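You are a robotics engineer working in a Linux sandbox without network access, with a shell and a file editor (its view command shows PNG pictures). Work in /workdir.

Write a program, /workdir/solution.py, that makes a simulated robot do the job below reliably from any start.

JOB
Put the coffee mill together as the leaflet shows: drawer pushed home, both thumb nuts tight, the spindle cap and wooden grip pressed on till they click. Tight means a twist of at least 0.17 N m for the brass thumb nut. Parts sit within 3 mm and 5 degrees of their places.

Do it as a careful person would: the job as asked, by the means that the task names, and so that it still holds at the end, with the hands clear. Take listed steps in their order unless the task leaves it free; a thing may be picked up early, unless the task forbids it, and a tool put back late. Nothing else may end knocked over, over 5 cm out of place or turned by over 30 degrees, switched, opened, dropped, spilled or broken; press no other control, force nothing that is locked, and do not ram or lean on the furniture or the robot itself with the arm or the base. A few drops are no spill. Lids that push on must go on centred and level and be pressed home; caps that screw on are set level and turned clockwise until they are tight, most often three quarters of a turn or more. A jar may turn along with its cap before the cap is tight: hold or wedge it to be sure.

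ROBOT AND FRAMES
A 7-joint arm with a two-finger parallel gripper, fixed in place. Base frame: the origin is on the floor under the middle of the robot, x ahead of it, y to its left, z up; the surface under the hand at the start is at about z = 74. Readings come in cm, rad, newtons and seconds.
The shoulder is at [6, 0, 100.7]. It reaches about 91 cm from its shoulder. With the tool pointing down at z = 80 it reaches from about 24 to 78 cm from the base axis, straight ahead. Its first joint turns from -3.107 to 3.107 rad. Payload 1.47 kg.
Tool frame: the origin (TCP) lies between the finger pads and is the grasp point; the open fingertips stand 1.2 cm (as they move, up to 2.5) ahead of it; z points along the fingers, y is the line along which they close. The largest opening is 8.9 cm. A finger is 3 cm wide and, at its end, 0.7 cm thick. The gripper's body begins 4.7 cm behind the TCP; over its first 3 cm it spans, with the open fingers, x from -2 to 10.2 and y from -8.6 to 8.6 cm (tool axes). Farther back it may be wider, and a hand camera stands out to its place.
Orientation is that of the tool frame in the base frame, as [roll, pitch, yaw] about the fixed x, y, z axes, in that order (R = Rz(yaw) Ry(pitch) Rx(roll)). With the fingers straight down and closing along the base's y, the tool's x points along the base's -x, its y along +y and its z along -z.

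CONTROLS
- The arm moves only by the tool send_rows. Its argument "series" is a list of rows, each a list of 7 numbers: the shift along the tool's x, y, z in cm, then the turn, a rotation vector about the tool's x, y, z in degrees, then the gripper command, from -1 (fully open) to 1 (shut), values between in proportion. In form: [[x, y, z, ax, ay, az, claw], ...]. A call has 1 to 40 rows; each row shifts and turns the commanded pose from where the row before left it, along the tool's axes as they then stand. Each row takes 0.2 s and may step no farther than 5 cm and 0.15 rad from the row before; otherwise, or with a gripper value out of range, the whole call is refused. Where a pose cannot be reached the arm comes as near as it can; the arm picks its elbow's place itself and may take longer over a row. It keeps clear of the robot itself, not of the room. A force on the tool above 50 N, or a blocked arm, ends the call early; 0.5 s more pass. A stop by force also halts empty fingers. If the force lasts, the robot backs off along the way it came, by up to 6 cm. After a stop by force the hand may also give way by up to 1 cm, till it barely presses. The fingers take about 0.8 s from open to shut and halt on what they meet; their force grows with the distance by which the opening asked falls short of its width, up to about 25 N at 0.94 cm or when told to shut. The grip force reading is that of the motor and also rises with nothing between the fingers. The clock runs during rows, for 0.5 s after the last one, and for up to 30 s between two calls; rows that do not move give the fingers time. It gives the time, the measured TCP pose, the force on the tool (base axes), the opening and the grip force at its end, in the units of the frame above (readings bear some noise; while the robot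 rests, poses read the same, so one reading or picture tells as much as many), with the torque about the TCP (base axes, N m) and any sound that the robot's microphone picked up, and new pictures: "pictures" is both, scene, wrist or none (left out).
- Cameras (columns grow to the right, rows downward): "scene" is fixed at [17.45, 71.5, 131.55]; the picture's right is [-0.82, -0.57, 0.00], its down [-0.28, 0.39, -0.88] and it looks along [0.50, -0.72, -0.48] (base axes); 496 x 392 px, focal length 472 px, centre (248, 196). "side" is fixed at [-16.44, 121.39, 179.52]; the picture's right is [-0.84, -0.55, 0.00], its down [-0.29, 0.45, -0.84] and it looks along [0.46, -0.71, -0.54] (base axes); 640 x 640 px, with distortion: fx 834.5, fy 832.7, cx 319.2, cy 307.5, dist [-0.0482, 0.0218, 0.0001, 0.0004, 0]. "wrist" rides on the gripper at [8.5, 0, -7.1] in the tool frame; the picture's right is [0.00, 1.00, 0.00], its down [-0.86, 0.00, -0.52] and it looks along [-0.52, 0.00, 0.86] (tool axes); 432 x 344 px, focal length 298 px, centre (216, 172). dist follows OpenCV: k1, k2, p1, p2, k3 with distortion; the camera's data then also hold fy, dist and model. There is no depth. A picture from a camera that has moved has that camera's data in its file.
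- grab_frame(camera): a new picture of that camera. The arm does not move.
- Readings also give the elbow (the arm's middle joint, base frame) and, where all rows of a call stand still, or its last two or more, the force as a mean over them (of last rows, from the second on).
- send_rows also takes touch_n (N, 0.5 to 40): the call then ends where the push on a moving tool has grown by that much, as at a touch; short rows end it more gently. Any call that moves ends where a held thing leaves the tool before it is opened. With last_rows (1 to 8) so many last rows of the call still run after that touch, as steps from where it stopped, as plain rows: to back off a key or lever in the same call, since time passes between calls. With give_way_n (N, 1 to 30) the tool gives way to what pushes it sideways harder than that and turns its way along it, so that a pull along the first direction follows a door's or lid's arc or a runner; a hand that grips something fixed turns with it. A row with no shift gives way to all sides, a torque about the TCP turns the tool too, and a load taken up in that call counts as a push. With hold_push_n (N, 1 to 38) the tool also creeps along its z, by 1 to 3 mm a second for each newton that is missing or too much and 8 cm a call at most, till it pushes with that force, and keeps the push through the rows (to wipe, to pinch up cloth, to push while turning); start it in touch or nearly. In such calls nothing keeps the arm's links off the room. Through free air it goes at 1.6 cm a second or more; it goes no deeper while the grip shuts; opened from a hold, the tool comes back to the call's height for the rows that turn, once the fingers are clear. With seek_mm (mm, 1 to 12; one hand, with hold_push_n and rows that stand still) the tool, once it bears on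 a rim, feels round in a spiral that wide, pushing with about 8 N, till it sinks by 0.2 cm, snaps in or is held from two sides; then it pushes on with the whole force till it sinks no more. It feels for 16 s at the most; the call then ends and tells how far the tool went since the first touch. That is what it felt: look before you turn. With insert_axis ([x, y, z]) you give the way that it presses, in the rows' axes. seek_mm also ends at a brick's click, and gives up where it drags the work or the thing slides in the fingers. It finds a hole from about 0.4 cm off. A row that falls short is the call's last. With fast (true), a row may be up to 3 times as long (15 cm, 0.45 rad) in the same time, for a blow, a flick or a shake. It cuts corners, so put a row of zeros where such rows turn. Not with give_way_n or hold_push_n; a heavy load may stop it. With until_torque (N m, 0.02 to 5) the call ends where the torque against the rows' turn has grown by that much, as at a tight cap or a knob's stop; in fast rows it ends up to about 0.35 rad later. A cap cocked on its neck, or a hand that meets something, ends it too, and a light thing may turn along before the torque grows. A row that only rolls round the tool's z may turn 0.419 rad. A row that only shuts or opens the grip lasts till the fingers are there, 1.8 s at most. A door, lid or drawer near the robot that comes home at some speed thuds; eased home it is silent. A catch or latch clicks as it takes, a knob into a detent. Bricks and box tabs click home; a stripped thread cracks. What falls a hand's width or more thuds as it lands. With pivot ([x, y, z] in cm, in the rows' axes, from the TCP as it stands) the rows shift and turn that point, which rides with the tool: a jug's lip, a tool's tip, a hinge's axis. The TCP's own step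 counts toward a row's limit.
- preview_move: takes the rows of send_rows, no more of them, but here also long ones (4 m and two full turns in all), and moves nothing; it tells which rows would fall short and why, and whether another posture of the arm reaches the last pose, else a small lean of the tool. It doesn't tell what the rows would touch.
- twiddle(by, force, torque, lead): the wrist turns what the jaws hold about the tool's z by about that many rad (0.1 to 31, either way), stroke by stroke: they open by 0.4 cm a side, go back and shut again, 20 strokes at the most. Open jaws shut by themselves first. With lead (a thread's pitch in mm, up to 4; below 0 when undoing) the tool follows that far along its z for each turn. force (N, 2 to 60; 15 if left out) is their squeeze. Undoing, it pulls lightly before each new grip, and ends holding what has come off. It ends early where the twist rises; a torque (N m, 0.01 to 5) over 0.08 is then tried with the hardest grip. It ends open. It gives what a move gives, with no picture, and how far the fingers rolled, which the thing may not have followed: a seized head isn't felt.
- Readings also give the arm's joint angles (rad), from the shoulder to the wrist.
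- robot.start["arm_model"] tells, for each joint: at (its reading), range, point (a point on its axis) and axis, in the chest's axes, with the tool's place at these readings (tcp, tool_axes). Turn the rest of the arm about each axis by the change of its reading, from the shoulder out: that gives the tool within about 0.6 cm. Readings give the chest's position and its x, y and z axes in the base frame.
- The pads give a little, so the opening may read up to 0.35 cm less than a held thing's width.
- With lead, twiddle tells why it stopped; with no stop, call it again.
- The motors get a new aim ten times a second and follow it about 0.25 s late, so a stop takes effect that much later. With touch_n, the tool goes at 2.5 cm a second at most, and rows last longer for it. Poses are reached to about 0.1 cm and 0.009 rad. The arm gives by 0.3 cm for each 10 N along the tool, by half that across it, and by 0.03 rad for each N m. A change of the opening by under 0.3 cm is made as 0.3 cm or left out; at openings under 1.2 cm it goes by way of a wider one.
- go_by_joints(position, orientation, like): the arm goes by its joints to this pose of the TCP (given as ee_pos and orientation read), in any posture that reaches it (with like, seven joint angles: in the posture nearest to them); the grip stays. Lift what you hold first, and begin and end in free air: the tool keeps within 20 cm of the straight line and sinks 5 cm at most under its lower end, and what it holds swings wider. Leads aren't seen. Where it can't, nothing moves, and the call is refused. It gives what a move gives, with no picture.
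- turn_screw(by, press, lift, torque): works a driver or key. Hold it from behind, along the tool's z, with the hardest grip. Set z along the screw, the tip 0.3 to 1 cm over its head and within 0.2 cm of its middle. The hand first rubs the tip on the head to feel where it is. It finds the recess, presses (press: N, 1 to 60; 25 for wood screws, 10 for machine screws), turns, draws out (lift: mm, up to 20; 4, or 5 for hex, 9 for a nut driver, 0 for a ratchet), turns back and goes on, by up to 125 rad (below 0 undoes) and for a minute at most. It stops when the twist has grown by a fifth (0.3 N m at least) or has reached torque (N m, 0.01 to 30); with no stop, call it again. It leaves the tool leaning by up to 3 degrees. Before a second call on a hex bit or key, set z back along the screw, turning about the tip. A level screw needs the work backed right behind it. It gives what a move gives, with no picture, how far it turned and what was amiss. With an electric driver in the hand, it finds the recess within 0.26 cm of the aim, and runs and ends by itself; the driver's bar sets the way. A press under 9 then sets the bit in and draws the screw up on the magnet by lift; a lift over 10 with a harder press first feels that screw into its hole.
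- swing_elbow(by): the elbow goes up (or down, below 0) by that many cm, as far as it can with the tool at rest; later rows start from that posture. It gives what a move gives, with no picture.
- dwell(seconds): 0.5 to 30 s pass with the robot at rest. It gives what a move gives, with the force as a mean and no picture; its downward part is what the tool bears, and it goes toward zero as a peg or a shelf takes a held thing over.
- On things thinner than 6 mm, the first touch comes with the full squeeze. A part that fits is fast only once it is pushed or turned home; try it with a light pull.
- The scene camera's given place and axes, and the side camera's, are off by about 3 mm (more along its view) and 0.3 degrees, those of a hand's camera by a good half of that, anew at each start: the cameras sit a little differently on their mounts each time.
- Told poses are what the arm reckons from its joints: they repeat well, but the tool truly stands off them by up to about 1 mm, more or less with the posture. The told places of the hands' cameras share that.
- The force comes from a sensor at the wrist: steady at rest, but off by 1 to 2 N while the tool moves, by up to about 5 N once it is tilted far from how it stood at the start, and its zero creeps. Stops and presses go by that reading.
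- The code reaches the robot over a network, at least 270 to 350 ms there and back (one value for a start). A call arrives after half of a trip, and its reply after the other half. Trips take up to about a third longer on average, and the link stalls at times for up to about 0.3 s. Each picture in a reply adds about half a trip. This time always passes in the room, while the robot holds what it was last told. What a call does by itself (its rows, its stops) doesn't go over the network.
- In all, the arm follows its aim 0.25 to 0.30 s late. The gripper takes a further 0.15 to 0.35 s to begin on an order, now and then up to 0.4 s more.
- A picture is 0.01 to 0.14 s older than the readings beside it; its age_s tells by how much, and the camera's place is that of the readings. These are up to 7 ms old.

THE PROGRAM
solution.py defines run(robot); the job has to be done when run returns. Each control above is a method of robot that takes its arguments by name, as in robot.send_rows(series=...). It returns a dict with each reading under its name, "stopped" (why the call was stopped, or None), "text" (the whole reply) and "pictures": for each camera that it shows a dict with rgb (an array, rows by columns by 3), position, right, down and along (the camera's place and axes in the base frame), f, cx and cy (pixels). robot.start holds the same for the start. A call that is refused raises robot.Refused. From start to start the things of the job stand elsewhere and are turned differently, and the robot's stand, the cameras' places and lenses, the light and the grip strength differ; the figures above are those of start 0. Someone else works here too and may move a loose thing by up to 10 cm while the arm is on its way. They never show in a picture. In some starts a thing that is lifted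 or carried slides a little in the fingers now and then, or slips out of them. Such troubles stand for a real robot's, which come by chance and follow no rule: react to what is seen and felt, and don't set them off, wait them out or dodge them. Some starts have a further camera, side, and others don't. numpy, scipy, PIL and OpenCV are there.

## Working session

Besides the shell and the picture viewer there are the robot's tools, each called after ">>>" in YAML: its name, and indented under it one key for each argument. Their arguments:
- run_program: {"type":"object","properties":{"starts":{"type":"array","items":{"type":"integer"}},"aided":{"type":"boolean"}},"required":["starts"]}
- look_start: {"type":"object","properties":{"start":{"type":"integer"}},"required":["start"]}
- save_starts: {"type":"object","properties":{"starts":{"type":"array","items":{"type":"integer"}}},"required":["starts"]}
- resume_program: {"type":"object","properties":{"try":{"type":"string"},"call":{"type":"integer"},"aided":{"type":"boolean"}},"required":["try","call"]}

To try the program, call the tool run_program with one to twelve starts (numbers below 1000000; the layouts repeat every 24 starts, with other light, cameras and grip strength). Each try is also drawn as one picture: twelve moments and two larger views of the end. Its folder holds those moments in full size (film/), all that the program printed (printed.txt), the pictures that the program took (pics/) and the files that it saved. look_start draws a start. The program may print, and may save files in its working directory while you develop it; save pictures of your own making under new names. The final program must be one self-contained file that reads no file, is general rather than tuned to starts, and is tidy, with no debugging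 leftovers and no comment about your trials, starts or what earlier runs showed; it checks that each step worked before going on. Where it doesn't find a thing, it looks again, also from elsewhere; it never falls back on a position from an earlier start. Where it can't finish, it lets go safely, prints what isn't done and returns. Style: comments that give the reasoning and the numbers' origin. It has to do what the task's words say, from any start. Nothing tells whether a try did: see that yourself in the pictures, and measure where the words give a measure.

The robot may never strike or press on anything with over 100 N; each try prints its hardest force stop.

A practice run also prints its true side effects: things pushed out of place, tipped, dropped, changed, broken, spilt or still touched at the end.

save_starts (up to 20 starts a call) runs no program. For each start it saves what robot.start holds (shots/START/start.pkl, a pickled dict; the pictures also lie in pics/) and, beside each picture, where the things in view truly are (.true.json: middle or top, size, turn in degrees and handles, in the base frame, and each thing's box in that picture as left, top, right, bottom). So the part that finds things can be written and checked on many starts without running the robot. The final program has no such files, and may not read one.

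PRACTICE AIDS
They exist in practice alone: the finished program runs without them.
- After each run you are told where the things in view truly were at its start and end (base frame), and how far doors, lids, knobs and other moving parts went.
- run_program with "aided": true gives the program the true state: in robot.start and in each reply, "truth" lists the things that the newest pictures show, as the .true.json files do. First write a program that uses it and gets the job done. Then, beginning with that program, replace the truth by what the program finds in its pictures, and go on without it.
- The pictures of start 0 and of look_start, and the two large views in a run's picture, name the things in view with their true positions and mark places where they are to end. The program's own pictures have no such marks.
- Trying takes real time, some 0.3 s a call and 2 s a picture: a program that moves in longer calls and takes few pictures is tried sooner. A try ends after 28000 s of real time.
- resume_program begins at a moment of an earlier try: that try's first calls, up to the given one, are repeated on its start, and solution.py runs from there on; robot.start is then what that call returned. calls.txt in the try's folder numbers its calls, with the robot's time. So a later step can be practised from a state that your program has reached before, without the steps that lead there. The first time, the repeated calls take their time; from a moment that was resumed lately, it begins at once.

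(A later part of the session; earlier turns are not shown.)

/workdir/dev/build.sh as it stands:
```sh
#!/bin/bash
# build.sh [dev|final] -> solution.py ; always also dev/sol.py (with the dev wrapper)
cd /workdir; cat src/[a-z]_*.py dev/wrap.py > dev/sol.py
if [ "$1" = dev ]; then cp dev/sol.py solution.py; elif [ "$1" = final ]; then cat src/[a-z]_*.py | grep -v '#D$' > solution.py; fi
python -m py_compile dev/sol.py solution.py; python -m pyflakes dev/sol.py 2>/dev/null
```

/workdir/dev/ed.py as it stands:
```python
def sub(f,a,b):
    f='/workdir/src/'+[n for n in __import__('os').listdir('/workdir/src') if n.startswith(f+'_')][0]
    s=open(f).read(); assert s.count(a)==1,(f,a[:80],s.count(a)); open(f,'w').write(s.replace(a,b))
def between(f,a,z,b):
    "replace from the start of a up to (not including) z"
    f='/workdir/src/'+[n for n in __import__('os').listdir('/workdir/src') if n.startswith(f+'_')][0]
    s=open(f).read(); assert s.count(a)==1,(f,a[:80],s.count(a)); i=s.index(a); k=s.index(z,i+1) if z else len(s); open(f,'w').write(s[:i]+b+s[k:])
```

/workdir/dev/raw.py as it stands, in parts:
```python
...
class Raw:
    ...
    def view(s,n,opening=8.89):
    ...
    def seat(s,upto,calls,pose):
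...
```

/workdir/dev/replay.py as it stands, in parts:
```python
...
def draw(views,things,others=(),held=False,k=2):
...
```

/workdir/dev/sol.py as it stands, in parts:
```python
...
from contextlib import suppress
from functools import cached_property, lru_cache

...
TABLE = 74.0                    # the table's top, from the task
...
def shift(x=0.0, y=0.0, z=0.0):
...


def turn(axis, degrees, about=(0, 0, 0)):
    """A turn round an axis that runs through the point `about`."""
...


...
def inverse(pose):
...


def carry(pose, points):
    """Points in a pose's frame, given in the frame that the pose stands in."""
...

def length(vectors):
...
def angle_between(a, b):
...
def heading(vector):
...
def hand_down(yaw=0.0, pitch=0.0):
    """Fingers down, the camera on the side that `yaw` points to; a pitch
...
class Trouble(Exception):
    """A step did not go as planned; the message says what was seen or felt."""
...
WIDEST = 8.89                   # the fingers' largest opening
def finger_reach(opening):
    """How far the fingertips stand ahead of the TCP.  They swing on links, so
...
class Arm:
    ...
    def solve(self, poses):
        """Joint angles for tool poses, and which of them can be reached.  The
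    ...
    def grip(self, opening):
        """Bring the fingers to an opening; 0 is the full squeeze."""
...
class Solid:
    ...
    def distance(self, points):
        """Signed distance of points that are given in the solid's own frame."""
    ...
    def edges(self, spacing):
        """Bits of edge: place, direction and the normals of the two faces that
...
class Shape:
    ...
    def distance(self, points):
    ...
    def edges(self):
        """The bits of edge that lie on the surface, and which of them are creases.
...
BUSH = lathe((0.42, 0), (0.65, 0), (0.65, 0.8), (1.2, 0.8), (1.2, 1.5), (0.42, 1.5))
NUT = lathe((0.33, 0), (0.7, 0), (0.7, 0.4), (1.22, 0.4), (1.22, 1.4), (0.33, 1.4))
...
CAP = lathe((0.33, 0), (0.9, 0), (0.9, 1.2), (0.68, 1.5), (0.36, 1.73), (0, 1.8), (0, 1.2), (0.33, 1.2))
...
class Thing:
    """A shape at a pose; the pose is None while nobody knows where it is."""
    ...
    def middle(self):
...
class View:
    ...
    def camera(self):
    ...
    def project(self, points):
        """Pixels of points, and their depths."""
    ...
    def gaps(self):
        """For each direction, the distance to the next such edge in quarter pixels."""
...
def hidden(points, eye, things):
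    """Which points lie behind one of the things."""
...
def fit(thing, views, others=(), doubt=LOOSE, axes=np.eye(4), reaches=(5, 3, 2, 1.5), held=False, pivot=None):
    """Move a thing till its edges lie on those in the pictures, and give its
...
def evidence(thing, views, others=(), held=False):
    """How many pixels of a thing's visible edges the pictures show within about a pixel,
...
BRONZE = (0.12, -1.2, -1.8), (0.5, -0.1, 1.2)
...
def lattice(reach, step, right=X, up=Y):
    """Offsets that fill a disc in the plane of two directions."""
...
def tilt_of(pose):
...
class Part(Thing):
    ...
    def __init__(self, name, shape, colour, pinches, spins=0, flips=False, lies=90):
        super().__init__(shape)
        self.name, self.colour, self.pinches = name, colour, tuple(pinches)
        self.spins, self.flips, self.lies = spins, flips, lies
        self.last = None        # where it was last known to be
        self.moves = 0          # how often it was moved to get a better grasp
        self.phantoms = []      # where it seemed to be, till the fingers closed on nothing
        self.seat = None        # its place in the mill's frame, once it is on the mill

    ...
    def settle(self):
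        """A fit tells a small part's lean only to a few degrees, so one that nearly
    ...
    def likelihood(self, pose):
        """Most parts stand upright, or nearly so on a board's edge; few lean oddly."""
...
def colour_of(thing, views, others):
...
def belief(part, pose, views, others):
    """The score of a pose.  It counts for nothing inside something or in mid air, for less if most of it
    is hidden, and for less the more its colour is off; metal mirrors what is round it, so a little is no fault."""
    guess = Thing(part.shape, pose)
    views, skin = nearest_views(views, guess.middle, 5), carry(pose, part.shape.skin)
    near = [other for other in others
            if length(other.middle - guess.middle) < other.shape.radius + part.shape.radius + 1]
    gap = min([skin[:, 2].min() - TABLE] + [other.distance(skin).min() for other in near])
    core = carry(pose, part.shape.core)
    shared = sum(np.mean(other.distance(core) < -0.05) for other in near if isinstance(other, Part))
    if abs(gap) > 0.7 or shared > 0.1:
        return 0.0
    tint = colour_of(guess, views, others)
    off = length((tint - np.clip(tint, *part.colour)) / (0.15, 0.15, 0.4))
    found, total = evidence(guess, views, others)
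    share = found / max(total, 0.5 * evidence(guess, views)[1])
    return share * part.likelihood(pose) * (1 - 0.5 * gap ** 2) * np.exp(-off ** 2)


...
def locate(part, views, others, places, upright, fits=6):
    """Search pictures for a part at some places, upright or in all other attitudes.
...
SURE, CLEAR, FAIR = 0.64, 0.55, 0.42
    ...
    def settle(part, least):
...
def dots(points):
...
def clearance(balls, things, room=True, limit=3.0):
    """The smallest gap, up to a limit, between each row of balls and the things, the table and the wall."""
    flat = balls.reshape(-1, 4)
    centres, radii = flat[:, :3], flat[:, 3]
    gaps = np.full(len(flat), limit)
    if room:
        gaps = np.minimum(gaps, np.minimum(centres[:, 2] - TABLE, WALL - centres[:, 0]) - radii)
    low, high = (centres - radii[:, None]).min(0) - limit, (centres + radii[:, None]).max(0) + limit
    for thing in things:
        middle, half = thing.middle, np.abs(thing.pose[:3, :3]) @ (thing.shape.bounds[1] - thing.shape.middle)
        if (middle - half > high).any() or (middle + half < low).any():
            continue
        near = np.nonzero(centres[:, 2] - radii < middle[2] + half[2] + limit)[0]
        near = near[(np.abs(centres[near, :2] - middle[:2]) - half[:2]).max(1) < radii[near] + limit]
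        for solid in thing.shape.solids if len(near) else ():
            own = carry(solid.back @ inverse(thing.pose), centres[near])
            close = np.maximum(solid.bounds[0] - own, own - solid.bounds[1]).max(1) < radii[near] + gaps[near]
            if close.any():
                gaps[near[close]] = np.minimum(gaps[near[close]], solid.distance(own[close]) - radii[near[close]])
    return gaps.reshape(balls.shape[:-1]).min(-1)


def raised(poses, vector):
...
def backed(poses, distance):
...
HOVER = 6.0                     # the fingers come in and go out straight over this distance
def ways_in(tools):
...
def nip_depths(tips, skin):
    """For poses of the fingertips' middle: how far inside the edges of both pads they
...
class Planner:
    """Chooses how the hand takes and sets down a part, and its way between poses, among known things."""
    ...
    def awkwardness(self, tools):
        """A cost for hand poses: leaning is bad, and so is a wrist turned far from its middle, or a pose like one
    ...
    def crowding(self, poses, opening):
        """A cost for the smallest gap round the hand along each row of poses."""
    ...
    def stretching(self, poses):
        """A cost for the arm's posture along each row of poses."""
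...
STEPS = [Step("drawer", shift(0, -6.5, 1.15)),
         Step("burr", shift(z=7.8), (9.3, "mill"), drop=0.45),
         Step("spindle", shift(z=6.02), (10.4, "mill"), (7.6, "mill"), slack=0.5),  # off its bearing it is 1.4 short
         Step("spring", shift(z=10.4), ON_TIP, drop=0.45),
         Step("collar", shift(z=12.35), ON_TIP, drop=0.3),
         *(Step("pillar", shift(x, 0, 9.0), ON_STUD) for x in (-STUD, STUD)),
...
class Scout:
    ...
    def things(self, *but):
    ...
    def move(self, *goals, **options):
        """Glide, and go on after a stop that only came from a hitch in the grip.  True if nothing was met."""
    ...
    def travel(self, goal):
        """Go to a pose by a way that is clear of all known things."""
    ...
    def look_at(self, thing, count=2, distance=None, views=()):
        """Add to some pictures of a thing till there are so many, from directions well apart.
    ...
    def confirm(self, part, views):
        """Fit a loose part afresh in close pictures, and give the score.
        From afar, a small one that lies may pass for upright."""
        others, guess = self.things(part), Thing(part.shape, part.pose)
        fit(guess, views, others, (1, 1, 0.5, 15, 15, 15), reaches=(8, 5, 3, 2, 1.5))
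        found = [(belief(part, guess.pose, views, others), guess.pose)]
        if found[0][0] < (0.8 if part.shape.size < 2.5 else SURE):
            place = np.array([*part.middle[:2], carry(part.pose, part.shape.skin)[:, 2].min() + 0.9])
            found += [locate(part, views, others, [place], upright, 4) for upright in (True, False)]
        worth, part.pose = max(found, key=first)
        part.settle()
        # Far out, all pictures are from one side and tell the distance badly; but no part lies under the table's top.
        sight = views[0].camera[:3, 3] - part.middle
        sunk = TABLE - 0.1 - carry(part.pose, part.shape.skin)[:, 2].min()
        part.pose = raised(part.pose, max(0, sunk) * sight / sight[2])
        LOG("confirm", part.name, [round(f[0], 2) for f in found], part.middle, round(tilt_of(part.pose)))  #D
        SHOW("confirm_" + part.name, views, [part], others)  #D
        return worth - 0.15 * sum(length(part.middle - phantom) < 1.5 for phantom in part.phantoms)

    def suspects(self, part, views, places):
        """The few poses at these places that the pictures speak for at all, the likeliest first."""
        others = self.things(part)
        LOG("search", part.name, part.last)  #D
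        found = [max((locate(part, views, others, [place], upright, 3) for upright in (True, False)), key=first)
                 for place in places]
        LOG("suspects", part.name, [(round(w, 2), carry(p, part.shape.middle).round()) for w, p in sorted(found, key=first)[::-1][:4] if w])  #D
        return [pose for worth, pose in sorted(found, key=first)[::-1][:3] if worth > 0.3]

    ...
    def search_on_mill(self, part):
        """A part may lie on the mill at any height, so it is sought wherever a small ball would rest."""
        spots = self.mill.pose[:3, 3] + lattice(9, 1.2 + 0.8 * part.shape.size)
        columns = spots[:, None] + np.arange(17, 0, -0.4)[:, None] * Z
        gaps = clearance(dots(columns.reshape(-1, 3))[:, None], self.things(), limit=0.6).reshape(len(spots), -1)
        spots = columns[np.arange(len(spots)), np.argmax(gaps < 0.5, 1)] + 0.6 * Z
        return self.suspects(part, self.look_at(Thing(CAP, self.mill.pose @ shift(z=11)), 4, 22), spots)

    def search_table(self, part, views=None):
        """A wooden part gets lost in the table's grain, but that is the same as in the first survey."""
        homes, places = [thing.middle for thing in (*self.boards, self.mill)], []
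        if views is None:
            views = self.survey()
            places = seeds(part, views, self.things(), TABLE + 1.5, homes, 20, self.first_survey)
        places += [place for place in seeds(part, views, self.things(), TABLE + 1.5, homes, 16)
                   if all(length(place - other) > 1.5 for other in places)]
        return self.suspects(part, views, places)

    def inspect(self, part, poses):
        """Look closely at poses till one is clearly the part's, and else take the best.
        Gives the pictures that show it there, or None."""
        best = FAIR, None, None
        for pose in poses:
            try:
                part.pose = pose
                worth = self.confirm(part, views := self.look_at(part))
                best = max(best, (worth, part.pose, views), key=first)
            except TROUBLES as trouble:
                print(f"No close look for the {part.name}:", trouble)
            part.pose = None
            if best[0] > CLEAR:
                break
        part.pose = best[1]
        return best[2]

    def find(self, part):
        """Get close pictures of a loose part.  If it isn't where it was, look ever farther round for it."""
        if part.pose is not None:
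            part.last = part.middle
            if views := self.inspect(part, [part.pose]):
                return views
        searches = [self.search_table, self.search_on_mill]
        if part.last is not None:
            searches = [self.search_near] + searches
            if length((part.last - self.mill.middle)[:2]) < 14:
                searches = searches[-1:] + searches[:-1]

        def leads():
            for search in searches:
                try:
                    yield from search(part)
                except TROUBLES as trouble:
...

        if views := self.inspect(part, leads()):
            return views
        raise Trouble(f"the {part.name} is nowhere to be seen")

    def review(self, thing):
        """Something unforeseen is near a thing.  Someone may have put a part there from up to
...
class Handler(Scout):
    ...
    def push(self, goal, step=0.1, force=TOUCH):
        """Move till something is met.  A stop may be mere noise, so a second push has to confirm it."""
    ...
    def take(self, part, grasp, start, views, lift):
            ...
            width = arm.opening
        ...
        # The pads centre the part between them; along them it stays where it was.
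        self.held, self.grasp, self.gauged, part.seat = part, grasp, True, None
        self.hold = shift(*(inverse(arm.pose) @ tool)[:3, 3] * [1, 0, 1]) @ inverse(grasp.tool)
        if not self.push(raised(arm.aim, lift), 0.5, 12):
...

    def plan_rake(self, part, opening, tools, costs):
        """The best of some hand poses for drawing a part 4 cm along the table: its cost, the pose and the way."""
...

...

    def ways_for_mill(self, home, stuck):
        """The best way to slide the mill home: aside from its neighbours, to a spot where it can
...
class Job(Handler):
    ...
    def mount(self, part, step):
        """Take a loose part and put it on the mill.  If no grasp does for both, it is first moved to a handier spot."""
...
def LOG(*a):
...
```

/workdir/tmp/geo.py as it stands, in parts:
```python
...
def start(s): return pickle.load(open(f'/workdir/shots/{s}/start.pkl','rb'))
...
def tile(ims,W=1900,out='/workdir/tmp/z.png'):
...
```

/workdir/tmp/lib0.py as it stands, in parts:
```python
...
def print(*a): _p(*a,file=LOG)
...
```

```bash
cd /workdir && export OMP_NUM_THREADS=1 OPENBLAS_NUM_THREADS=1 && cat > tmp/t12.py <<'E'
import sys; sys.path.insert(0,'/workdir/dev')
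from raw import *
r=Raw('046_start255'); j=r.j
r.seat(9,[471,473],shift(56,4,74)@turn(Z,-98))
p=j.part('bush')[0]; p.pose=None; O=j.things(p)
true=np.array([59.9,7.2,84.0])
for n in [k for k in r.grabs if 470<k<512]:
    v=r.view(n); print(n,'off-centre',round(angle_between(true-v.camera[:3,3],v.camera[:3,2])),'hidden',hidden(true[None],v.camera[:3,3],O),'dist',round(length(true-v.camera[:3,3])))
V=[r.view(489),r.view(492)]
ims=[]
for up in (True,False):
    w,pose=locate(p,V,O,[true-[0,0,.1]],up,4)
    if pose is None: print(up,w); continue
    print(up,w,carry(pose,p.shape.middle),tilt_of(pose),evidence(Thing(BUSH,pose),V,O),colour_of(Thing(BUSH,pose),V,O))
g=Thing(BUSH,shift(*true)@turn(Y,180)@shift(*-BUSH.middle)); fit(g,V,O,(1,1,.5,15,15,15)); skin=carry(g.pose,BUSH.skin)
print(g.middle,tilt_of(g.pose),evidence(g,V,O),evidence(g,V),colour_of(g,V,O),BRONZE,belief(p,g.pose,V,O),min(o.distance(skin).min() for o in O))
for v,i in zip(V,draw(V,[g],O,k=2)):
    u=np.int32(v.project(true)[0]*2); ims.append(cv2.resize(i[u[1]-100:u[1]+100,u[0]-100:u[0]+100],None,fx=2,fy=2))
cv2.imwrite('tmp/a.png',np.hstack(ims))
E
python tmp/t12.py 2>&1 | tail -24
```

```text
   0.0 #0 lens [ 0.13 -0.    0.27] [-0.14  0.15 -0.01] missing []
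   0.0 #0 mill 0.43 moved [-0.   -0.08] 0.1
471 off-centre 13 hidden [ True] dist 25
473 off-centre 8 hidden [False] dist 21
475 off-centre 15 hidden [False] dist 20
477 off-centre 13 hidden [ True] dist 23
481 off-centre 11 hidden [ True] dist 25
485 off-centre 10 hidden [ True] dist 25
489 off-centre 2 hidden [False] dist 17
492 off-centre 2 hidden [False] dist 19
494 off-centre 11 hidden [False] dist 26
496 off-centre 10 hidden [False] dist 25
499 off-centre 13 hidden [ True] dist 27
502 off-centre 14 hidden [ True] dist 28
504 off-centre 58 hidden [ True] dist 46
506 off-centre 43 hidden [ True] dist 31
508 off-centre 35 hidden [ True] dist 27
510 off-centre 54 hidden [ True] dist 39
True 0.0021425277318021644 [59.81  7.13 83.77] 23.613821722175143 (267.46519337821456, 505.47886717177033) [ 0.74  0.15 -1.93]
False 0.022401795388763652 [59.89  7.17 84.27] 144.73405561066545 (313.30793491208584, 671.3388362819506) [ 0.55  0.15 -1.93]
[60.03  7.15 84.  ] 165.42962390420334 (378.9515478697831, 683.778493442327) (378.9515478697831, 683.778493442327) [ 0.64  0.15 -1.94] ((0.12, -1.2, -1.8), (0.5, -0.1, 1.2)) 0.011999174769193714 0.004230340337315397
peak MB 176
```

View /workdir/tmp/a.png

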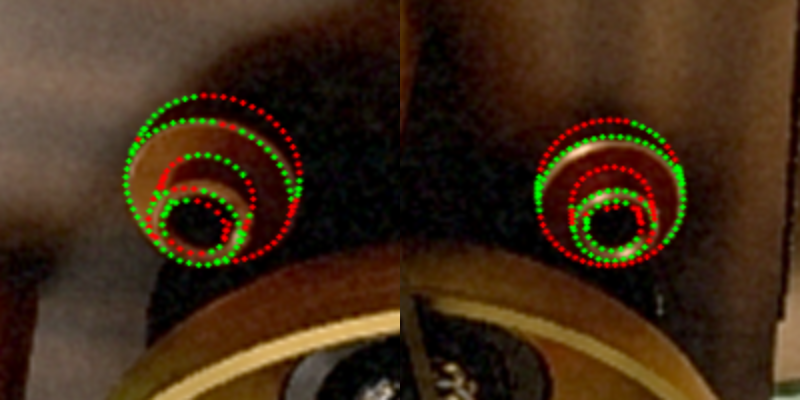

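```bash
cd /workdir && export OMP_NUM_THREADS=1 OPENBLAS_NUM_THREADS=1 && cat > tmp/t13.py <<'E'
import sys,time; sys.path.insert(0,'/workdir/dev')
from raw import *
r=Raw('046_start255'); j=r.j
r.seat(9,[471,473],shift(56,4,74)@turn(Z,-98))
p=j.part('bush')[0]; p.pose=None; O=j.things(p)
V=[r.view(489),r.view(492)]
g=Thing(BUSH,shift(59.9,7.2,84.0)@turn(Y,180)@shift(*-BUSH.middle)); fit(g,V,O,(1,1,.5,15,15,15))
class Stop(Exception): pass
def stop(*a,**k): raise Stop
j.take=lambda part,grasp,start,views,lift:(print('TAKE lean',round(angle_between((start@grasp.tool)[:3,2],-Z)),(start@grasp.tool)[:3,2],grasp.width,lift),stop())
j.arm.grip=stop; j.find=lambda p:V
loc=inverse(j.mill.pose)@g.pose
for yaw in range(0,360,45):
  for flip in (0,180):
    p.pose=j.mill.pose@turn(Z,yaw)@loc@turn(Y,flip,BUSH.middle)
    t=time.time(); print('== yaw',yaw,'tilt',round(tilt_of(p.pose)),p.middle, 'gap',round(min(o.distance(carry(p.pose,BUSH.skin)).min() for o in O),2))
    try: j.mount(p,STEPS[9])
    except Stop: pass
    except Trouble as e: print('TROUBLE',e)
E
python tmp/t13.py 2>&1 | cut -c1-170 | tail -64
```

```text
Still running in the background as job /tmp/bash_jobs.1000/f65fbaa2ef56 (pid 15134).
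```

```bash
cd /workdir; cat /tmp/bash_jobs.1000/f65fbaa2ef56/rc /tmp/bash_jobs.1000/f65fbaa2ef56/stdout 2>&1 | tail -70; ps aux | grep t13 | head -3
```

```text
cat: /tmp/bash_jobs.1000/f65fbaa2ef56/rc: No such file or directory
agent    15165  0.0  0.0   4320  2672 ?        S    21:32   0:00 grep t13
```

```bash
cd /workdir && kill -- -$(cat /tmp/bash_jobs.1000/f65fbaa2ef56/pid); export OMP_NUM_THREADS=1 OPENBLAS_NUM_THREADS=1 && sed -i 's/for yaw in range(0,360,45):/for yaw in eval(sys.argv[1]):/; s/for flip in (0,180):/for flip in eval(sys.argv[2]):/' tmp/t13.py && echo "    print('took',round(time.time()-t))" >> tmp/t13.py && (timeout 280 python -u -m cProfile -o tmp/p.prof tmp/t13.py "[0]" "[0]" > tmp/o1.txt 2>&1 & timeout 280 python -u tmp/t13.py "[0,180]" "[180,0]" > tmp/o2.txt 2>&1; wait); cut -c1-200 tmp/o1.txt tmp/o2.txt; python -c "
import pstats; pstats.Stats('tmp/p.prof').sort_stats('cumtime').print_stats(14)" | tail -20 | cut -c1-150
```

```text
   0.0 #0 mill 0.43 moved [-0.   -0.08] 0.1
== yaw 0 tilt 165 [60.03  7.15 84.  ] gap 0.0
   0.0 #0 plan bush 24.0 None
   0.0 #0 rake bush [inf, inf, inf, inf] 3.8 [59.49  6.31 86.21] 0 [-3.97 -0.52  0.  ] [0.26] [[ 0.12  0.34  0.    1.91 -0.    0.89 -0.89]]
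TROUBLE the fingers can't get at the bush
took 122
peak MB 876
   0.0 #0 mill 0.43 moved [-0.   -0.08] 0.1
== yaw 0 tilt 15 [60.03  7.15 84.  ] gap 0.14
   0.0 #0 plan bush 24.0 None
   0.0 #0 rake bush [inf, 3.0, 5.9, inf] 5.5 [61.25  7.79 85.85] 20 [3.97 0.52 0.  ] [0.86] [[ 0.18  0.68  0.    1.36 -0.1   1.44  2.87]]
took 164
== yaw 0 tilt 165 [60.03  7.15 84.  ] gap 0.0
   0.0 #0 plan bush 24.0 None
   0.0 #0 rake bush [inf, inf, inf, inf] 3.8 [59.49  6.31 86.21] 0 [-3.97 -0.52  0.  ] [0.26] [[ 0.12  0.34  0.    1.91 -0.    0.89 -0.89]]
TROUBLE the fingers can't get at the bush
took 100
== yaw 180 tilt 15 [51.97  0.69 84.  ] gap 0.14
   0.0 #0 plan bush 24.0 None
   Ordered by: cumulative time
   List reduced from 2466 to 14 due to restriction <14>

   ncalls  tottime  percall  cumtime  percall filename:lineno(function)
    398/1    0.007    0.000  123.691  123.691 {built-in method builtins.exec}
        1    0.000    0.000  123.691  123.691 tmp/t13.py:1(<module>)
        1    0.000    0.000  121.361  121.361 /workdir/dev/sol.py:2390(mount)
        1    0.000    0.000  120.408  120.408 /workdir/dev/sol.py:1913(set_aside)
     6214    0.136    0.000  106.377    0.017 /workdir/dev/sol.py:1269(crowding)
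     7695   41.012    0.005  105.087    0.014 /workdir/dev/sol.py:1158(clearance)
        2    0.144    0.072   82.758   41.379 /workdir/dev/sol.py:1302(carrying)
     3708    0.189    0.000   80.625    0.022 /workdir/dev/sol.py:1285(cheapest)
   758432   52.333    0.000   52.333    0.000 {method 'reduce' of 'numpy.ufunc' objects}
   191595    0.130    0.000   47.481    0.000 {method 'max' of 'numpy.ndarray' objects}
        1    0.004    0.004   38.514   38.514 /workdir/dev/sol.py:1942(rake)
        4    0.007    0.002   37.948    9.487 /workdir/dev/sol.py:1921(plan_rake)
     1458    0.070    0.000   11.417    0.008 /workdir/dev/sol.py:1274(stretching)
```

```bash
cd /workdir && cp -r src src_046 && cat > tmp/e4.py <<'E'
import sys; sys.path.insert(0,'/workdir/dev')
from ed import *
sub('a','from functools import cached_property, lru_cache','from functools import cached_property, lru_cache, reduce')
sub('f','''        near = near[(np.abs(centres[near, :2] - middle[:2]) - half[:2]).max(1) < radii[near] + limit]
''','''        near = near[np.maximum(*(np.abs(centres[near, :2] - middle[:2]) - half[:2]).T) < radii[near] + limit]
''')
sub('f','''            close = np.maximum(solid.bounds[0] - own, own - solid.bounds[1]).max(1) < radii[near] + gaps[near]
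''','''            outside = reduce(np.maximum, np.maximum(solid.bounds[0] - own, own - solid.bounds[1]).T)
            close = outside < radii[near] + gaps[near]
''')
sub('f','''    low, high = (centres - radii[:, None]).min(0) - limit, (centres + radii[:, None]).max(0) + limit
''','''    low, high = np.transpose([((line - radii).min() - limit, (line + radii).max() + limit) for line in centres.T])
''')
# --- belief
sub('e','''        self.phantoms = [] ''','''        self.misses = 0         # how often in a row it was sought in vain
        self.phantoms = [] ''')
sub('e','''    share = found / max(total, 0.5 * evidence(guess, views)[1])
    return share * part.likelihood(pose) * (1 - 0.5 * gap ** 2) * np.exp(-off ** 2)
''','''    worth = found / max(total, 0.5 * evidence(guess, views)[1]) * (1 - 0.5 * gap ** 2)
    if skin[:, 2].min() > TABLE + 8:    # on the mill it may lean anyhow, lies in shadow and mirrors dark wood
        return worth * np.exp(-(off / (5 + part.misses)) ** 2)
    return worth * part.likelihood(pose) * np.exp(-(off / (1 + part.misses)) ** 2)


def way_up(part, views, others):
    """A nut or a bush that stands on its head also fits the pictures upright, with its boss hidden
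    below it.  So both ways up are fitted, and the one that explains more of the edges is given."""
    band, found = (part.pinches[0].foot + part.pinches[0].top) / 2, []
    for start in (part.pose, part.pose @ turn(Y, 180, band)):
        guess = Thing(part.shape, start)
        fit(guess, views, others, (0.3, 0.3, 0.3, 5, 5, 5), reaches=(3, 2, 1.5))
        shown, total = evidence(guess, views, others)
        found.append((shown - total / 2, guess.pose))
    LOG("way_up", part.name, round(tilt_of(part.pose)), round(found[1][0] - found[0][0]))  #D
    return found[1][1] if found[1][0] > found[0][0] else part.pose
''')
sub('h','''        worth, part.pose = max(found, key=first)
        part.settle()
''','''        worth, part.pose = max(found, key=first)
        if part.shape in (NUT, BUSH):
            part.pose = way_up(part, views, others)
            worth = max(worth, belief(part, part.pose, views, others))
        part.settle()
''')
between('h','''        others = self.things(part)
        LOG("search"''','''        LOG("suspects"''','''        others, found = self.things(part), []
        LOG("search", part.name, part.last)  #D
        for place in places:
            if clear := [view for view in views if not hidden(place[None] + 0.3 * Z, view.camera[:3, 3], others)[0]]:
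                found.append(max((locate(part, clear, others, [place], upright, 3) for upright in (True, False)),
                                 key=first))
''')
between('h','''        """A part may lie on the mill at any height''','''    def search_table''','''        """A part may lie on the mill at any height, also under the hopper's
        overhang, so it is sought from all round wherever a small ball would rest."""
        spots = self.mill.pose[:3, 3] + lattice(9, 1.2 + 0.8 * part.shape.size)
        columns = spots[:, None] + np.arange(21, 0, -0.4)[:, None] * Z
        free = clearance(dots(columns.reshape(-1, 3))[:, None], self.things(), limit=0.6).reshape(len(spots), -1) > 0.5
        spots = columns[:, :-1][free[:, :-1] & ~free[:, 1:]] + 0.2 * Z
        return self.suspects(part, self.look_at(Thing(CAP, self.mill.pose @ shift(z=11)), 6, 22), spots)

''')
sub('h','''        best = FAIR, None, None
''','''        best = FAIR - 0.03 * min(part.misses, 3), None, None
''')
sub('h','''        if views := self.inspect(part, leads()):
            return views
        raise Trouble(f"the {part.name} is nowhere to be seen")
''','''        if views := self.inspect(part, leads()):
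            return views
        part.misses += 1        # the next search is less strict
        raise Trouble(f"the {part.name} is nowhere to be seen")
''')
sub('i','''        self.held, self.grasp, self.gauged, part.seat = part, grasp, True, None
''','''        self.held, self.grasp, self.gauged, part.seat, part.misses = part, grasp, True, None, 0
''')
between('i','''    def plan_rake(self''','''    def ways_for_mill''','''    def ways_for_rake(self, part):
        """Ways to draw a part by 4 cm, every 10 degrees round, each with a cost.  The part had
        better not run into anything, and should end within reach and with room above it."""
        skin, others = carry(part.pose, part.shape.skin), self.things(part)
        ways = np.array([4 * turn(Z, heading(part.middle - self.arm.shoulder) + angle)[:3, 0]
                         for angle in range(0, 360, 10)])
        costs = 0.5 * np.maximum(0, length((part.middle + ways - self.arm.shoulder)[:, :2]) - 70)
        obstacles = [thing for thing in others if thing not in self.boards or skin[:, 2].min() < TABLE + 0.4]
        for share in (0.15, 0.4, 0.7, 1):
            swept = dots((skin + share * ways[:, None] + 0.2 * Z).reshape(-1, 3)).reshape(len(ways), -1, 4)
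            costs -= 3 * clearance(swept, obstacles, False, 1.5)
        above = part.middle + ways[:, None] + np.arange(2.5, 9)[:, None] * Z
        costs -= 2 * clearance(dots(above.reshape(-1, 3)).reshape(len(ways), -1, 4), others, False, 3)
        return ways, costs + np.random.default_rng(part.moves).random(len(ways))    # a second try goes another way

    def plan_rake(self, part, opening, tools, ways, costs, pressing=False):
        """The best of some hand poses and ways, given a cost for each pair: its cost, the opening, pose and way."""
        planner, alone = self.planner(part), Planner(self.arm, [part])

        def keep(count, more):
            best = np.argsort(costs.min(1) + more)[:count]
            return tools[best], (costs + more[:, None])[best]

        tools, costs = keep(3000, planner.awkwardness(tools) + planner.crowding(tools[:, None], opening))
        tools, costs = keep(600, planner.crowding(ways_in(tools), opening)
                            + alone.crowding(ways_in(tools)[:, int(pressing):], opening))
        tools, costs = keep(600 // np.isfinite(costs).sum(1).max(initial=1), planner.stretching(ways_in(tools)))
        tool, way = np.nonzero(np.isfinite(costs))
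        if not len(tool):
            return np.inf, opening, None, None
        paths = np.array([[raised(tools[t], share * ways[w]) for share in (0, 0.5, 1)] for t, w in zip(tool, way)])
        costs = costs[tool, way] + planner.crowding(paths, opening) + planner.stretching(paths)
        costs += planner.crowding(ways_in(paths[:, -1]), opening) / 4
        return costs.min(), opening, tools[tool[costs.argmin()]], ways[way[costs.argmin()]]

    def rake(self, part):
        """No proper grasp gets at a part, so it is drawn to where there is more room: nipped anyhow, or
        swept with the back of the shut fingers or, if there is no room for that, with their tips on its top."""
        skin, outward = carry(part.pose, part.shape.skin), heading(part.middle - self.arm.shoulder)
        top = skin[skin[:, 2] > skin[:, 2].max() - 0.15].mean(0)
        attitudes = np.array([hand_down(outward + yaw, lean) for lean in range(0, 70, 10) for yaw in range(0, 360, 10)])
        tips = np.concatenate([shift(*point) @ attitudes @ shift(x, 0, depth)
                               for point in (part.middle, [*top[:2], (top[2] + skin[:, 2].min()) / 2])
                               for x in np.linspace(-1, 1, 7) for depth in (0, 0.3, 0.6, 0.9, 1.2)])
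        tips = tips[tips[:, 2, 3] - 1.5 * np.abs(tips[:, 2, 0]) > TABLE + 0.1]
        surface = carry(part.pose, part.shape.edges[0][:, 0])
        holds = nip_depths(tips, surface[np.random.default_rng(0).permutation(len(surface))[:400]])
        tips, risks = tips[holds > 0.25], 20 * np.maximum(0, 0.9 - holds[holds > 0.25, None])
        ways, costs = self.ways_for_rake(part)
        on_top = backed(shift(*top) @ attitudes[:108], finger_reach(0))
        plans = [self.plan_rake(part, 0, on_top, ways, np.tile(20 + costs, (len(on_top), 1)), True)]
        for opening in (3.8, 5.5, WIDEST) if len(tips) else ():
            plans.append(self.plan_rake(part, opening, backed(tips, finger_reach(3)), ways, risks + costs))
        for side in (1, -1) if len(tips) else ():
            along = side * tips[:, :3, 1]       # the fingers come down 0.4 cm short of the part
            short = 1.1 - ((skin - tips[:, None, :3, 3]) @ along[:, :, None]).min(1)
            beside = backed(tips, finger_reach(0))
            beside[:, :3, 3] -= short * along
            plans.append(self.plan_rake(part, 0, beside, ways, np.where(along @ ways.T > 3.99, 6 + risks / 2 + costs, np.inf)))
        number = np.argmin([plan[0] for plan in plans])
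        cost, opening, tool, way = plans[number]
        LOG("rake", part.name, [round(plan[0], 1) for plan in plans])  #D
        if np.isinf(cost):
            raise Trouble(f"the fingers can't get at the {part.name}")
        LOG("rake", opening, tool[:3, 3], round(angle_between(tool[:3, 2], -Z)), way, self.arm.solve(tool)[0])  #D
        part.moves += 1
        self.arm.grip(opening)
        self.travel(backed(tool, HOVER))
        if number:
            self.push(tool, 0.3)
            self.arm.grip(0)
            LOG("nipped", self.arm.opening, self.arm.force, self.arm.joints)  #D
            self.push(raised(self.arm.aim, way), 0.3, 8)
            LOG("drawn", self.arm.opening, self.arm.force, self.arm.joints)  #D
        elif not self.push(backed(tool, -0.5), 0.2):
            self.move(raised(self.arm.aim, way), step=0.2, hold_push_n=4)
        self.arm.grip(opening)
        self.move(backed(self.arm.aim, HOVER))
        part.pose = raised(part.pose, way if number else way / 2)

''')
E
python tmp/e4.py && bash dev/build.sh; export OMP_NUM_THREADS=1 OPENBLAS_NUM_THREADS=1
sed -i 's/try: j.mount(p,STEPS\[9\])/try: j.rake(p)/' tmp/t13.py
(timeout 500 python -u tmp/t13.py "[0,45,90,135]" "[0,180]" > tmp/o1.txt 2>&1 & timeout 500 python -u tmp/t13.py "[180,225,270,315]" "[0,180]" > tmp/o2.txt 2>&1; wait); cut -c1-200 tmp/o1.txt tmp/o2.txt
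```

```text
   0.0 #0 mill 0.43 moved [-0.   -0.08] 0.1
== yaw 0 tilt 165 [60.03  7.15 84.  ] gap 0.0
   0.0 #0 rake bush [inf, inf, inf, inf, inf, inf]
TROUBLE the fingers can't get at the bush
took 19
== yaw 0 tilt 15 [60.03  7.15 84.  ] gap 0.14
   0.0 #0 rake bush [inf, 0.7, -1.8, 1.2, 19.2, 16.9]
   0.0 #0 rake 5.5 [61.25  7.79 85.85] 20 [ 4.   -0.17  0.  ] [[ 0.18  0.68  0.    1.36 -0.1   1.44  2.87]]
took 31
== yaw 45 tilt 165 [56.56  9.06 84.  ] gap -0.22
   0.0 #0 rake bush [inf, 20.7, 15.2, 1.0, inf, inf]
   0.0 #0 rake 8.89 [56.4  10.07 85.1 ] 30 [-2.58  3.06  0.  ] [[ 0.39  0.38  0.    1.94 -0.6   1.04  2.15]]
took 25
== yaw 45 tilt 15 [56.56  9.06 84.  ] gap -0.22
   0.0 #0 rake bush [inf, 10.6, 4.9, -3.0, inf, inf]
   0.0 #0 rake 8.89 [56.98  9.36 85.97] 0 [-2.58  3.06  0.  ] [[ 0.18  0.29  0.    2.   -0.    0.85 -1.22]]
took 22
== yaw 90 tilt 165 [52.77  7.95 84.  ] gap 0.0
   0.0 #0 rake bush [inf, inf, 8.9, -7.1, inf, inf]
   0.0 #0 rake 8.89 [51.64  8.63 84.93] 30 [-3.93  0.72  0.  ] [[ 0.25  0.04  0.    2.48 -1.01  0.43  1.67]]
took 19
== yaw 90 tilt 15 [52.77  7.95 84.  ] gap 0.14
   0.0 #0 rake bush [inf, -2.1, -6.4, -8.7, 15.0, 15.1]
   0.0 #0 rake 8.89 [51.45  8.73 85.32] 30 [-3.75  1.39  0.  ] [[ 0.25  0.02  0.    2.48 -0.99  0.44  1.65]]
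took 29
== yaw 135 tilt 165 [50.86  4.49 84.  ] gap 0.0
   0.0 #0 rake bush [inf, 12.9, 2.9, -10.6, inf, inf]
   0.0 #0 rake 8.89 [50.13  4.44 85.27] 30 [-3.99  0.3   0.  ] [[ 0.1  -0.06  0.    2.75 -0.   -0.07  0.  ]]
took 20
== yaw 135 tilt 15 [50.86  4.49 84.  ] gap 0.14
   0.0 #0 rake bush [inf, -6.7, -10.7, -13.6, 9.4, 9.0]
   0.0 #0 rake 8.89 [50.42  4.52 86.19] 20 [-3.88  0.99  0.  ] [[ 0.1  -0.07  0.    2.59 -0.21  0.28  0.37]]
took 23
peak MB 592
   0.0 #0 mill 0.43 moved [-0.   -0.08] 0.1
== yaw 180 tilt 165 [51.97  0.69 84.  ] gap 0.0
   0.0 #0 rake bush [inf, 18.2, 8.3, -4.0, inf, inf]
   0.0 #0 rake 8.89 [50.63  0.5  84.76] 20 [-4.   -0.06  0.  ] [[ 0.02 -0.03  0.    2.6   0.25  0.23 -0.4 ]]
took 20
== yaw 180 tilt 15 [51.97  0.69 84.  ] gap 0.14
   0.0 #0 rake bush [inf, -0.1, -5.9, -7.8, 16.4, 14.6]
   0.0 #0 rake 8.89 [50.77  0.24 85.56] 20 [-4.   -0.06  0.  ] [[ 0.   -0.05  0.    2.57  0.4   0.31 -0.73]]
took 20
== yaw 225 tilt 165 [55.43 -1.21 84.  ] gap -0.22
   0.0 #0 rake bush [inf, 20.5, 14.5, 1.9, inf, inf]
   0.0 #0 rake 8.89 [55.57 -2.22 85.1 ] 30 [ 3.   -2.65  0.  ] [[-0.24  0.38  0.    1.92  0.54  1.12 -2.27]]
took 17
== yaw 225 tilt 15 [55.43 -1.21 84.  ] gap -0.22
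   0.0 #0 rake bush [inf, 10.1, 5.0, -1.4, inf, inf]
   0.0 #0 rake 8.89 [54.99 -1.5  85.97] 0 [ 3.   -2.65  0.  ] [[-0.03  0.2   0.    2.12  0.    0.82  1.74]]
took 22
== yaw 270 tilt 165 [59.23 -0.11 84.  ] gap 0.0
   0.0 #0 rake bush [inf, inf, 9.9, -4.6, inf, inf]
   0.0 #0 rake 8.89 [60.36 -0.77 84.93] 30 [ 3.76 -1.38  0.  ] [[-0.11  0.79  0.    1.23  0.2   1.61 -2.77]]
took 24
== yaw 270 tilt 15 [59.23 -0.11 84.  ] gap 0.14
   0.0 #0 rake bush [inf, -1.4, -5.3, -6.4, 15.0, 15.4]
   0.0 #0 rake 8.89 [60.42 -0.8  85.85] 20 [ 3.94 -0.7   0.  ] [[-0.08  0.61  0.    1.48  0.15  1.37 -2.75]]
took 26
== yaw 315 tilt 165 [61.13  3.36 84.  ] gap 0.0
   0.0 #0 rake bush [inf, inf, 8.2, -13.3, inf, inf]
   0.0 #0 rake 8.89 [61.79  3.28 85.31] 0 [ 3.83 -1.14  0.  ] [[ 0.06  0.42  0.    1.83 -0.    0.9   0.17]]
took 29
== yaw 315 tilt 15 [61.13  3.36 84.  ] gap 0.14
   0.0 #0 rake bush [inf, -2.7, -8.1, -15.7, 14.2, 15.8]
   0.0 #0 rake 8.89 [62.12  3.24 85.91] 0 [ 3.97 -0.45  0.  ] [[ 0.06  0.42  0.    1.81 -0.    0.92  0.17]]
took 32
peak MB 595
```

```bash
cd /workdir; ls; wc -l src/*; diff -rq src src_046; cat dev/build.sh
```

```text
__pycache__
dev
pics
runs
shots
solution.py
src
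src_033
src_044
src_046
start0
tmp
    95 src/a_base.py
   146 src/b_arm.py
   245 src/c_shapes.py
   318 src/d_view.py
   327 src/e_find.py
   258 src/f_plan.py
    99 src/g_parts.py
   281 src/h_scout.py
   366 src/i_handle.py
   444 src/j_job.py
  2579 total
Files src/a_base.py and src_046/a_base.py differ
Files src/e_find.py and src_046/e_find.py differ
Files src/f_plan.py and src_046/f_plan.py differ
Files src/h_scout.py and src_046/h_scout.py differ
Files src/i_handle.py and src_046/i_handle.py differ
#!/bin/bash
# build.sh [dev|final] -> solution.py ; always also dev/sol.py (with the dev wrapper)
cd /workdir; cat src/[a-z]_*.py dev/wrap.py > dev/sol.py
if [ "$1" = dev ]; then cp dev/sol.py solution.py; elif [ "$1" = final ]; then cat src/[a-z]_*.py | grep -v '#D$' > solution.py; fi
python -m py_compile dev/sol.py solution.py; python -m pyflakes dev/sol.py 2>/dev/null
```

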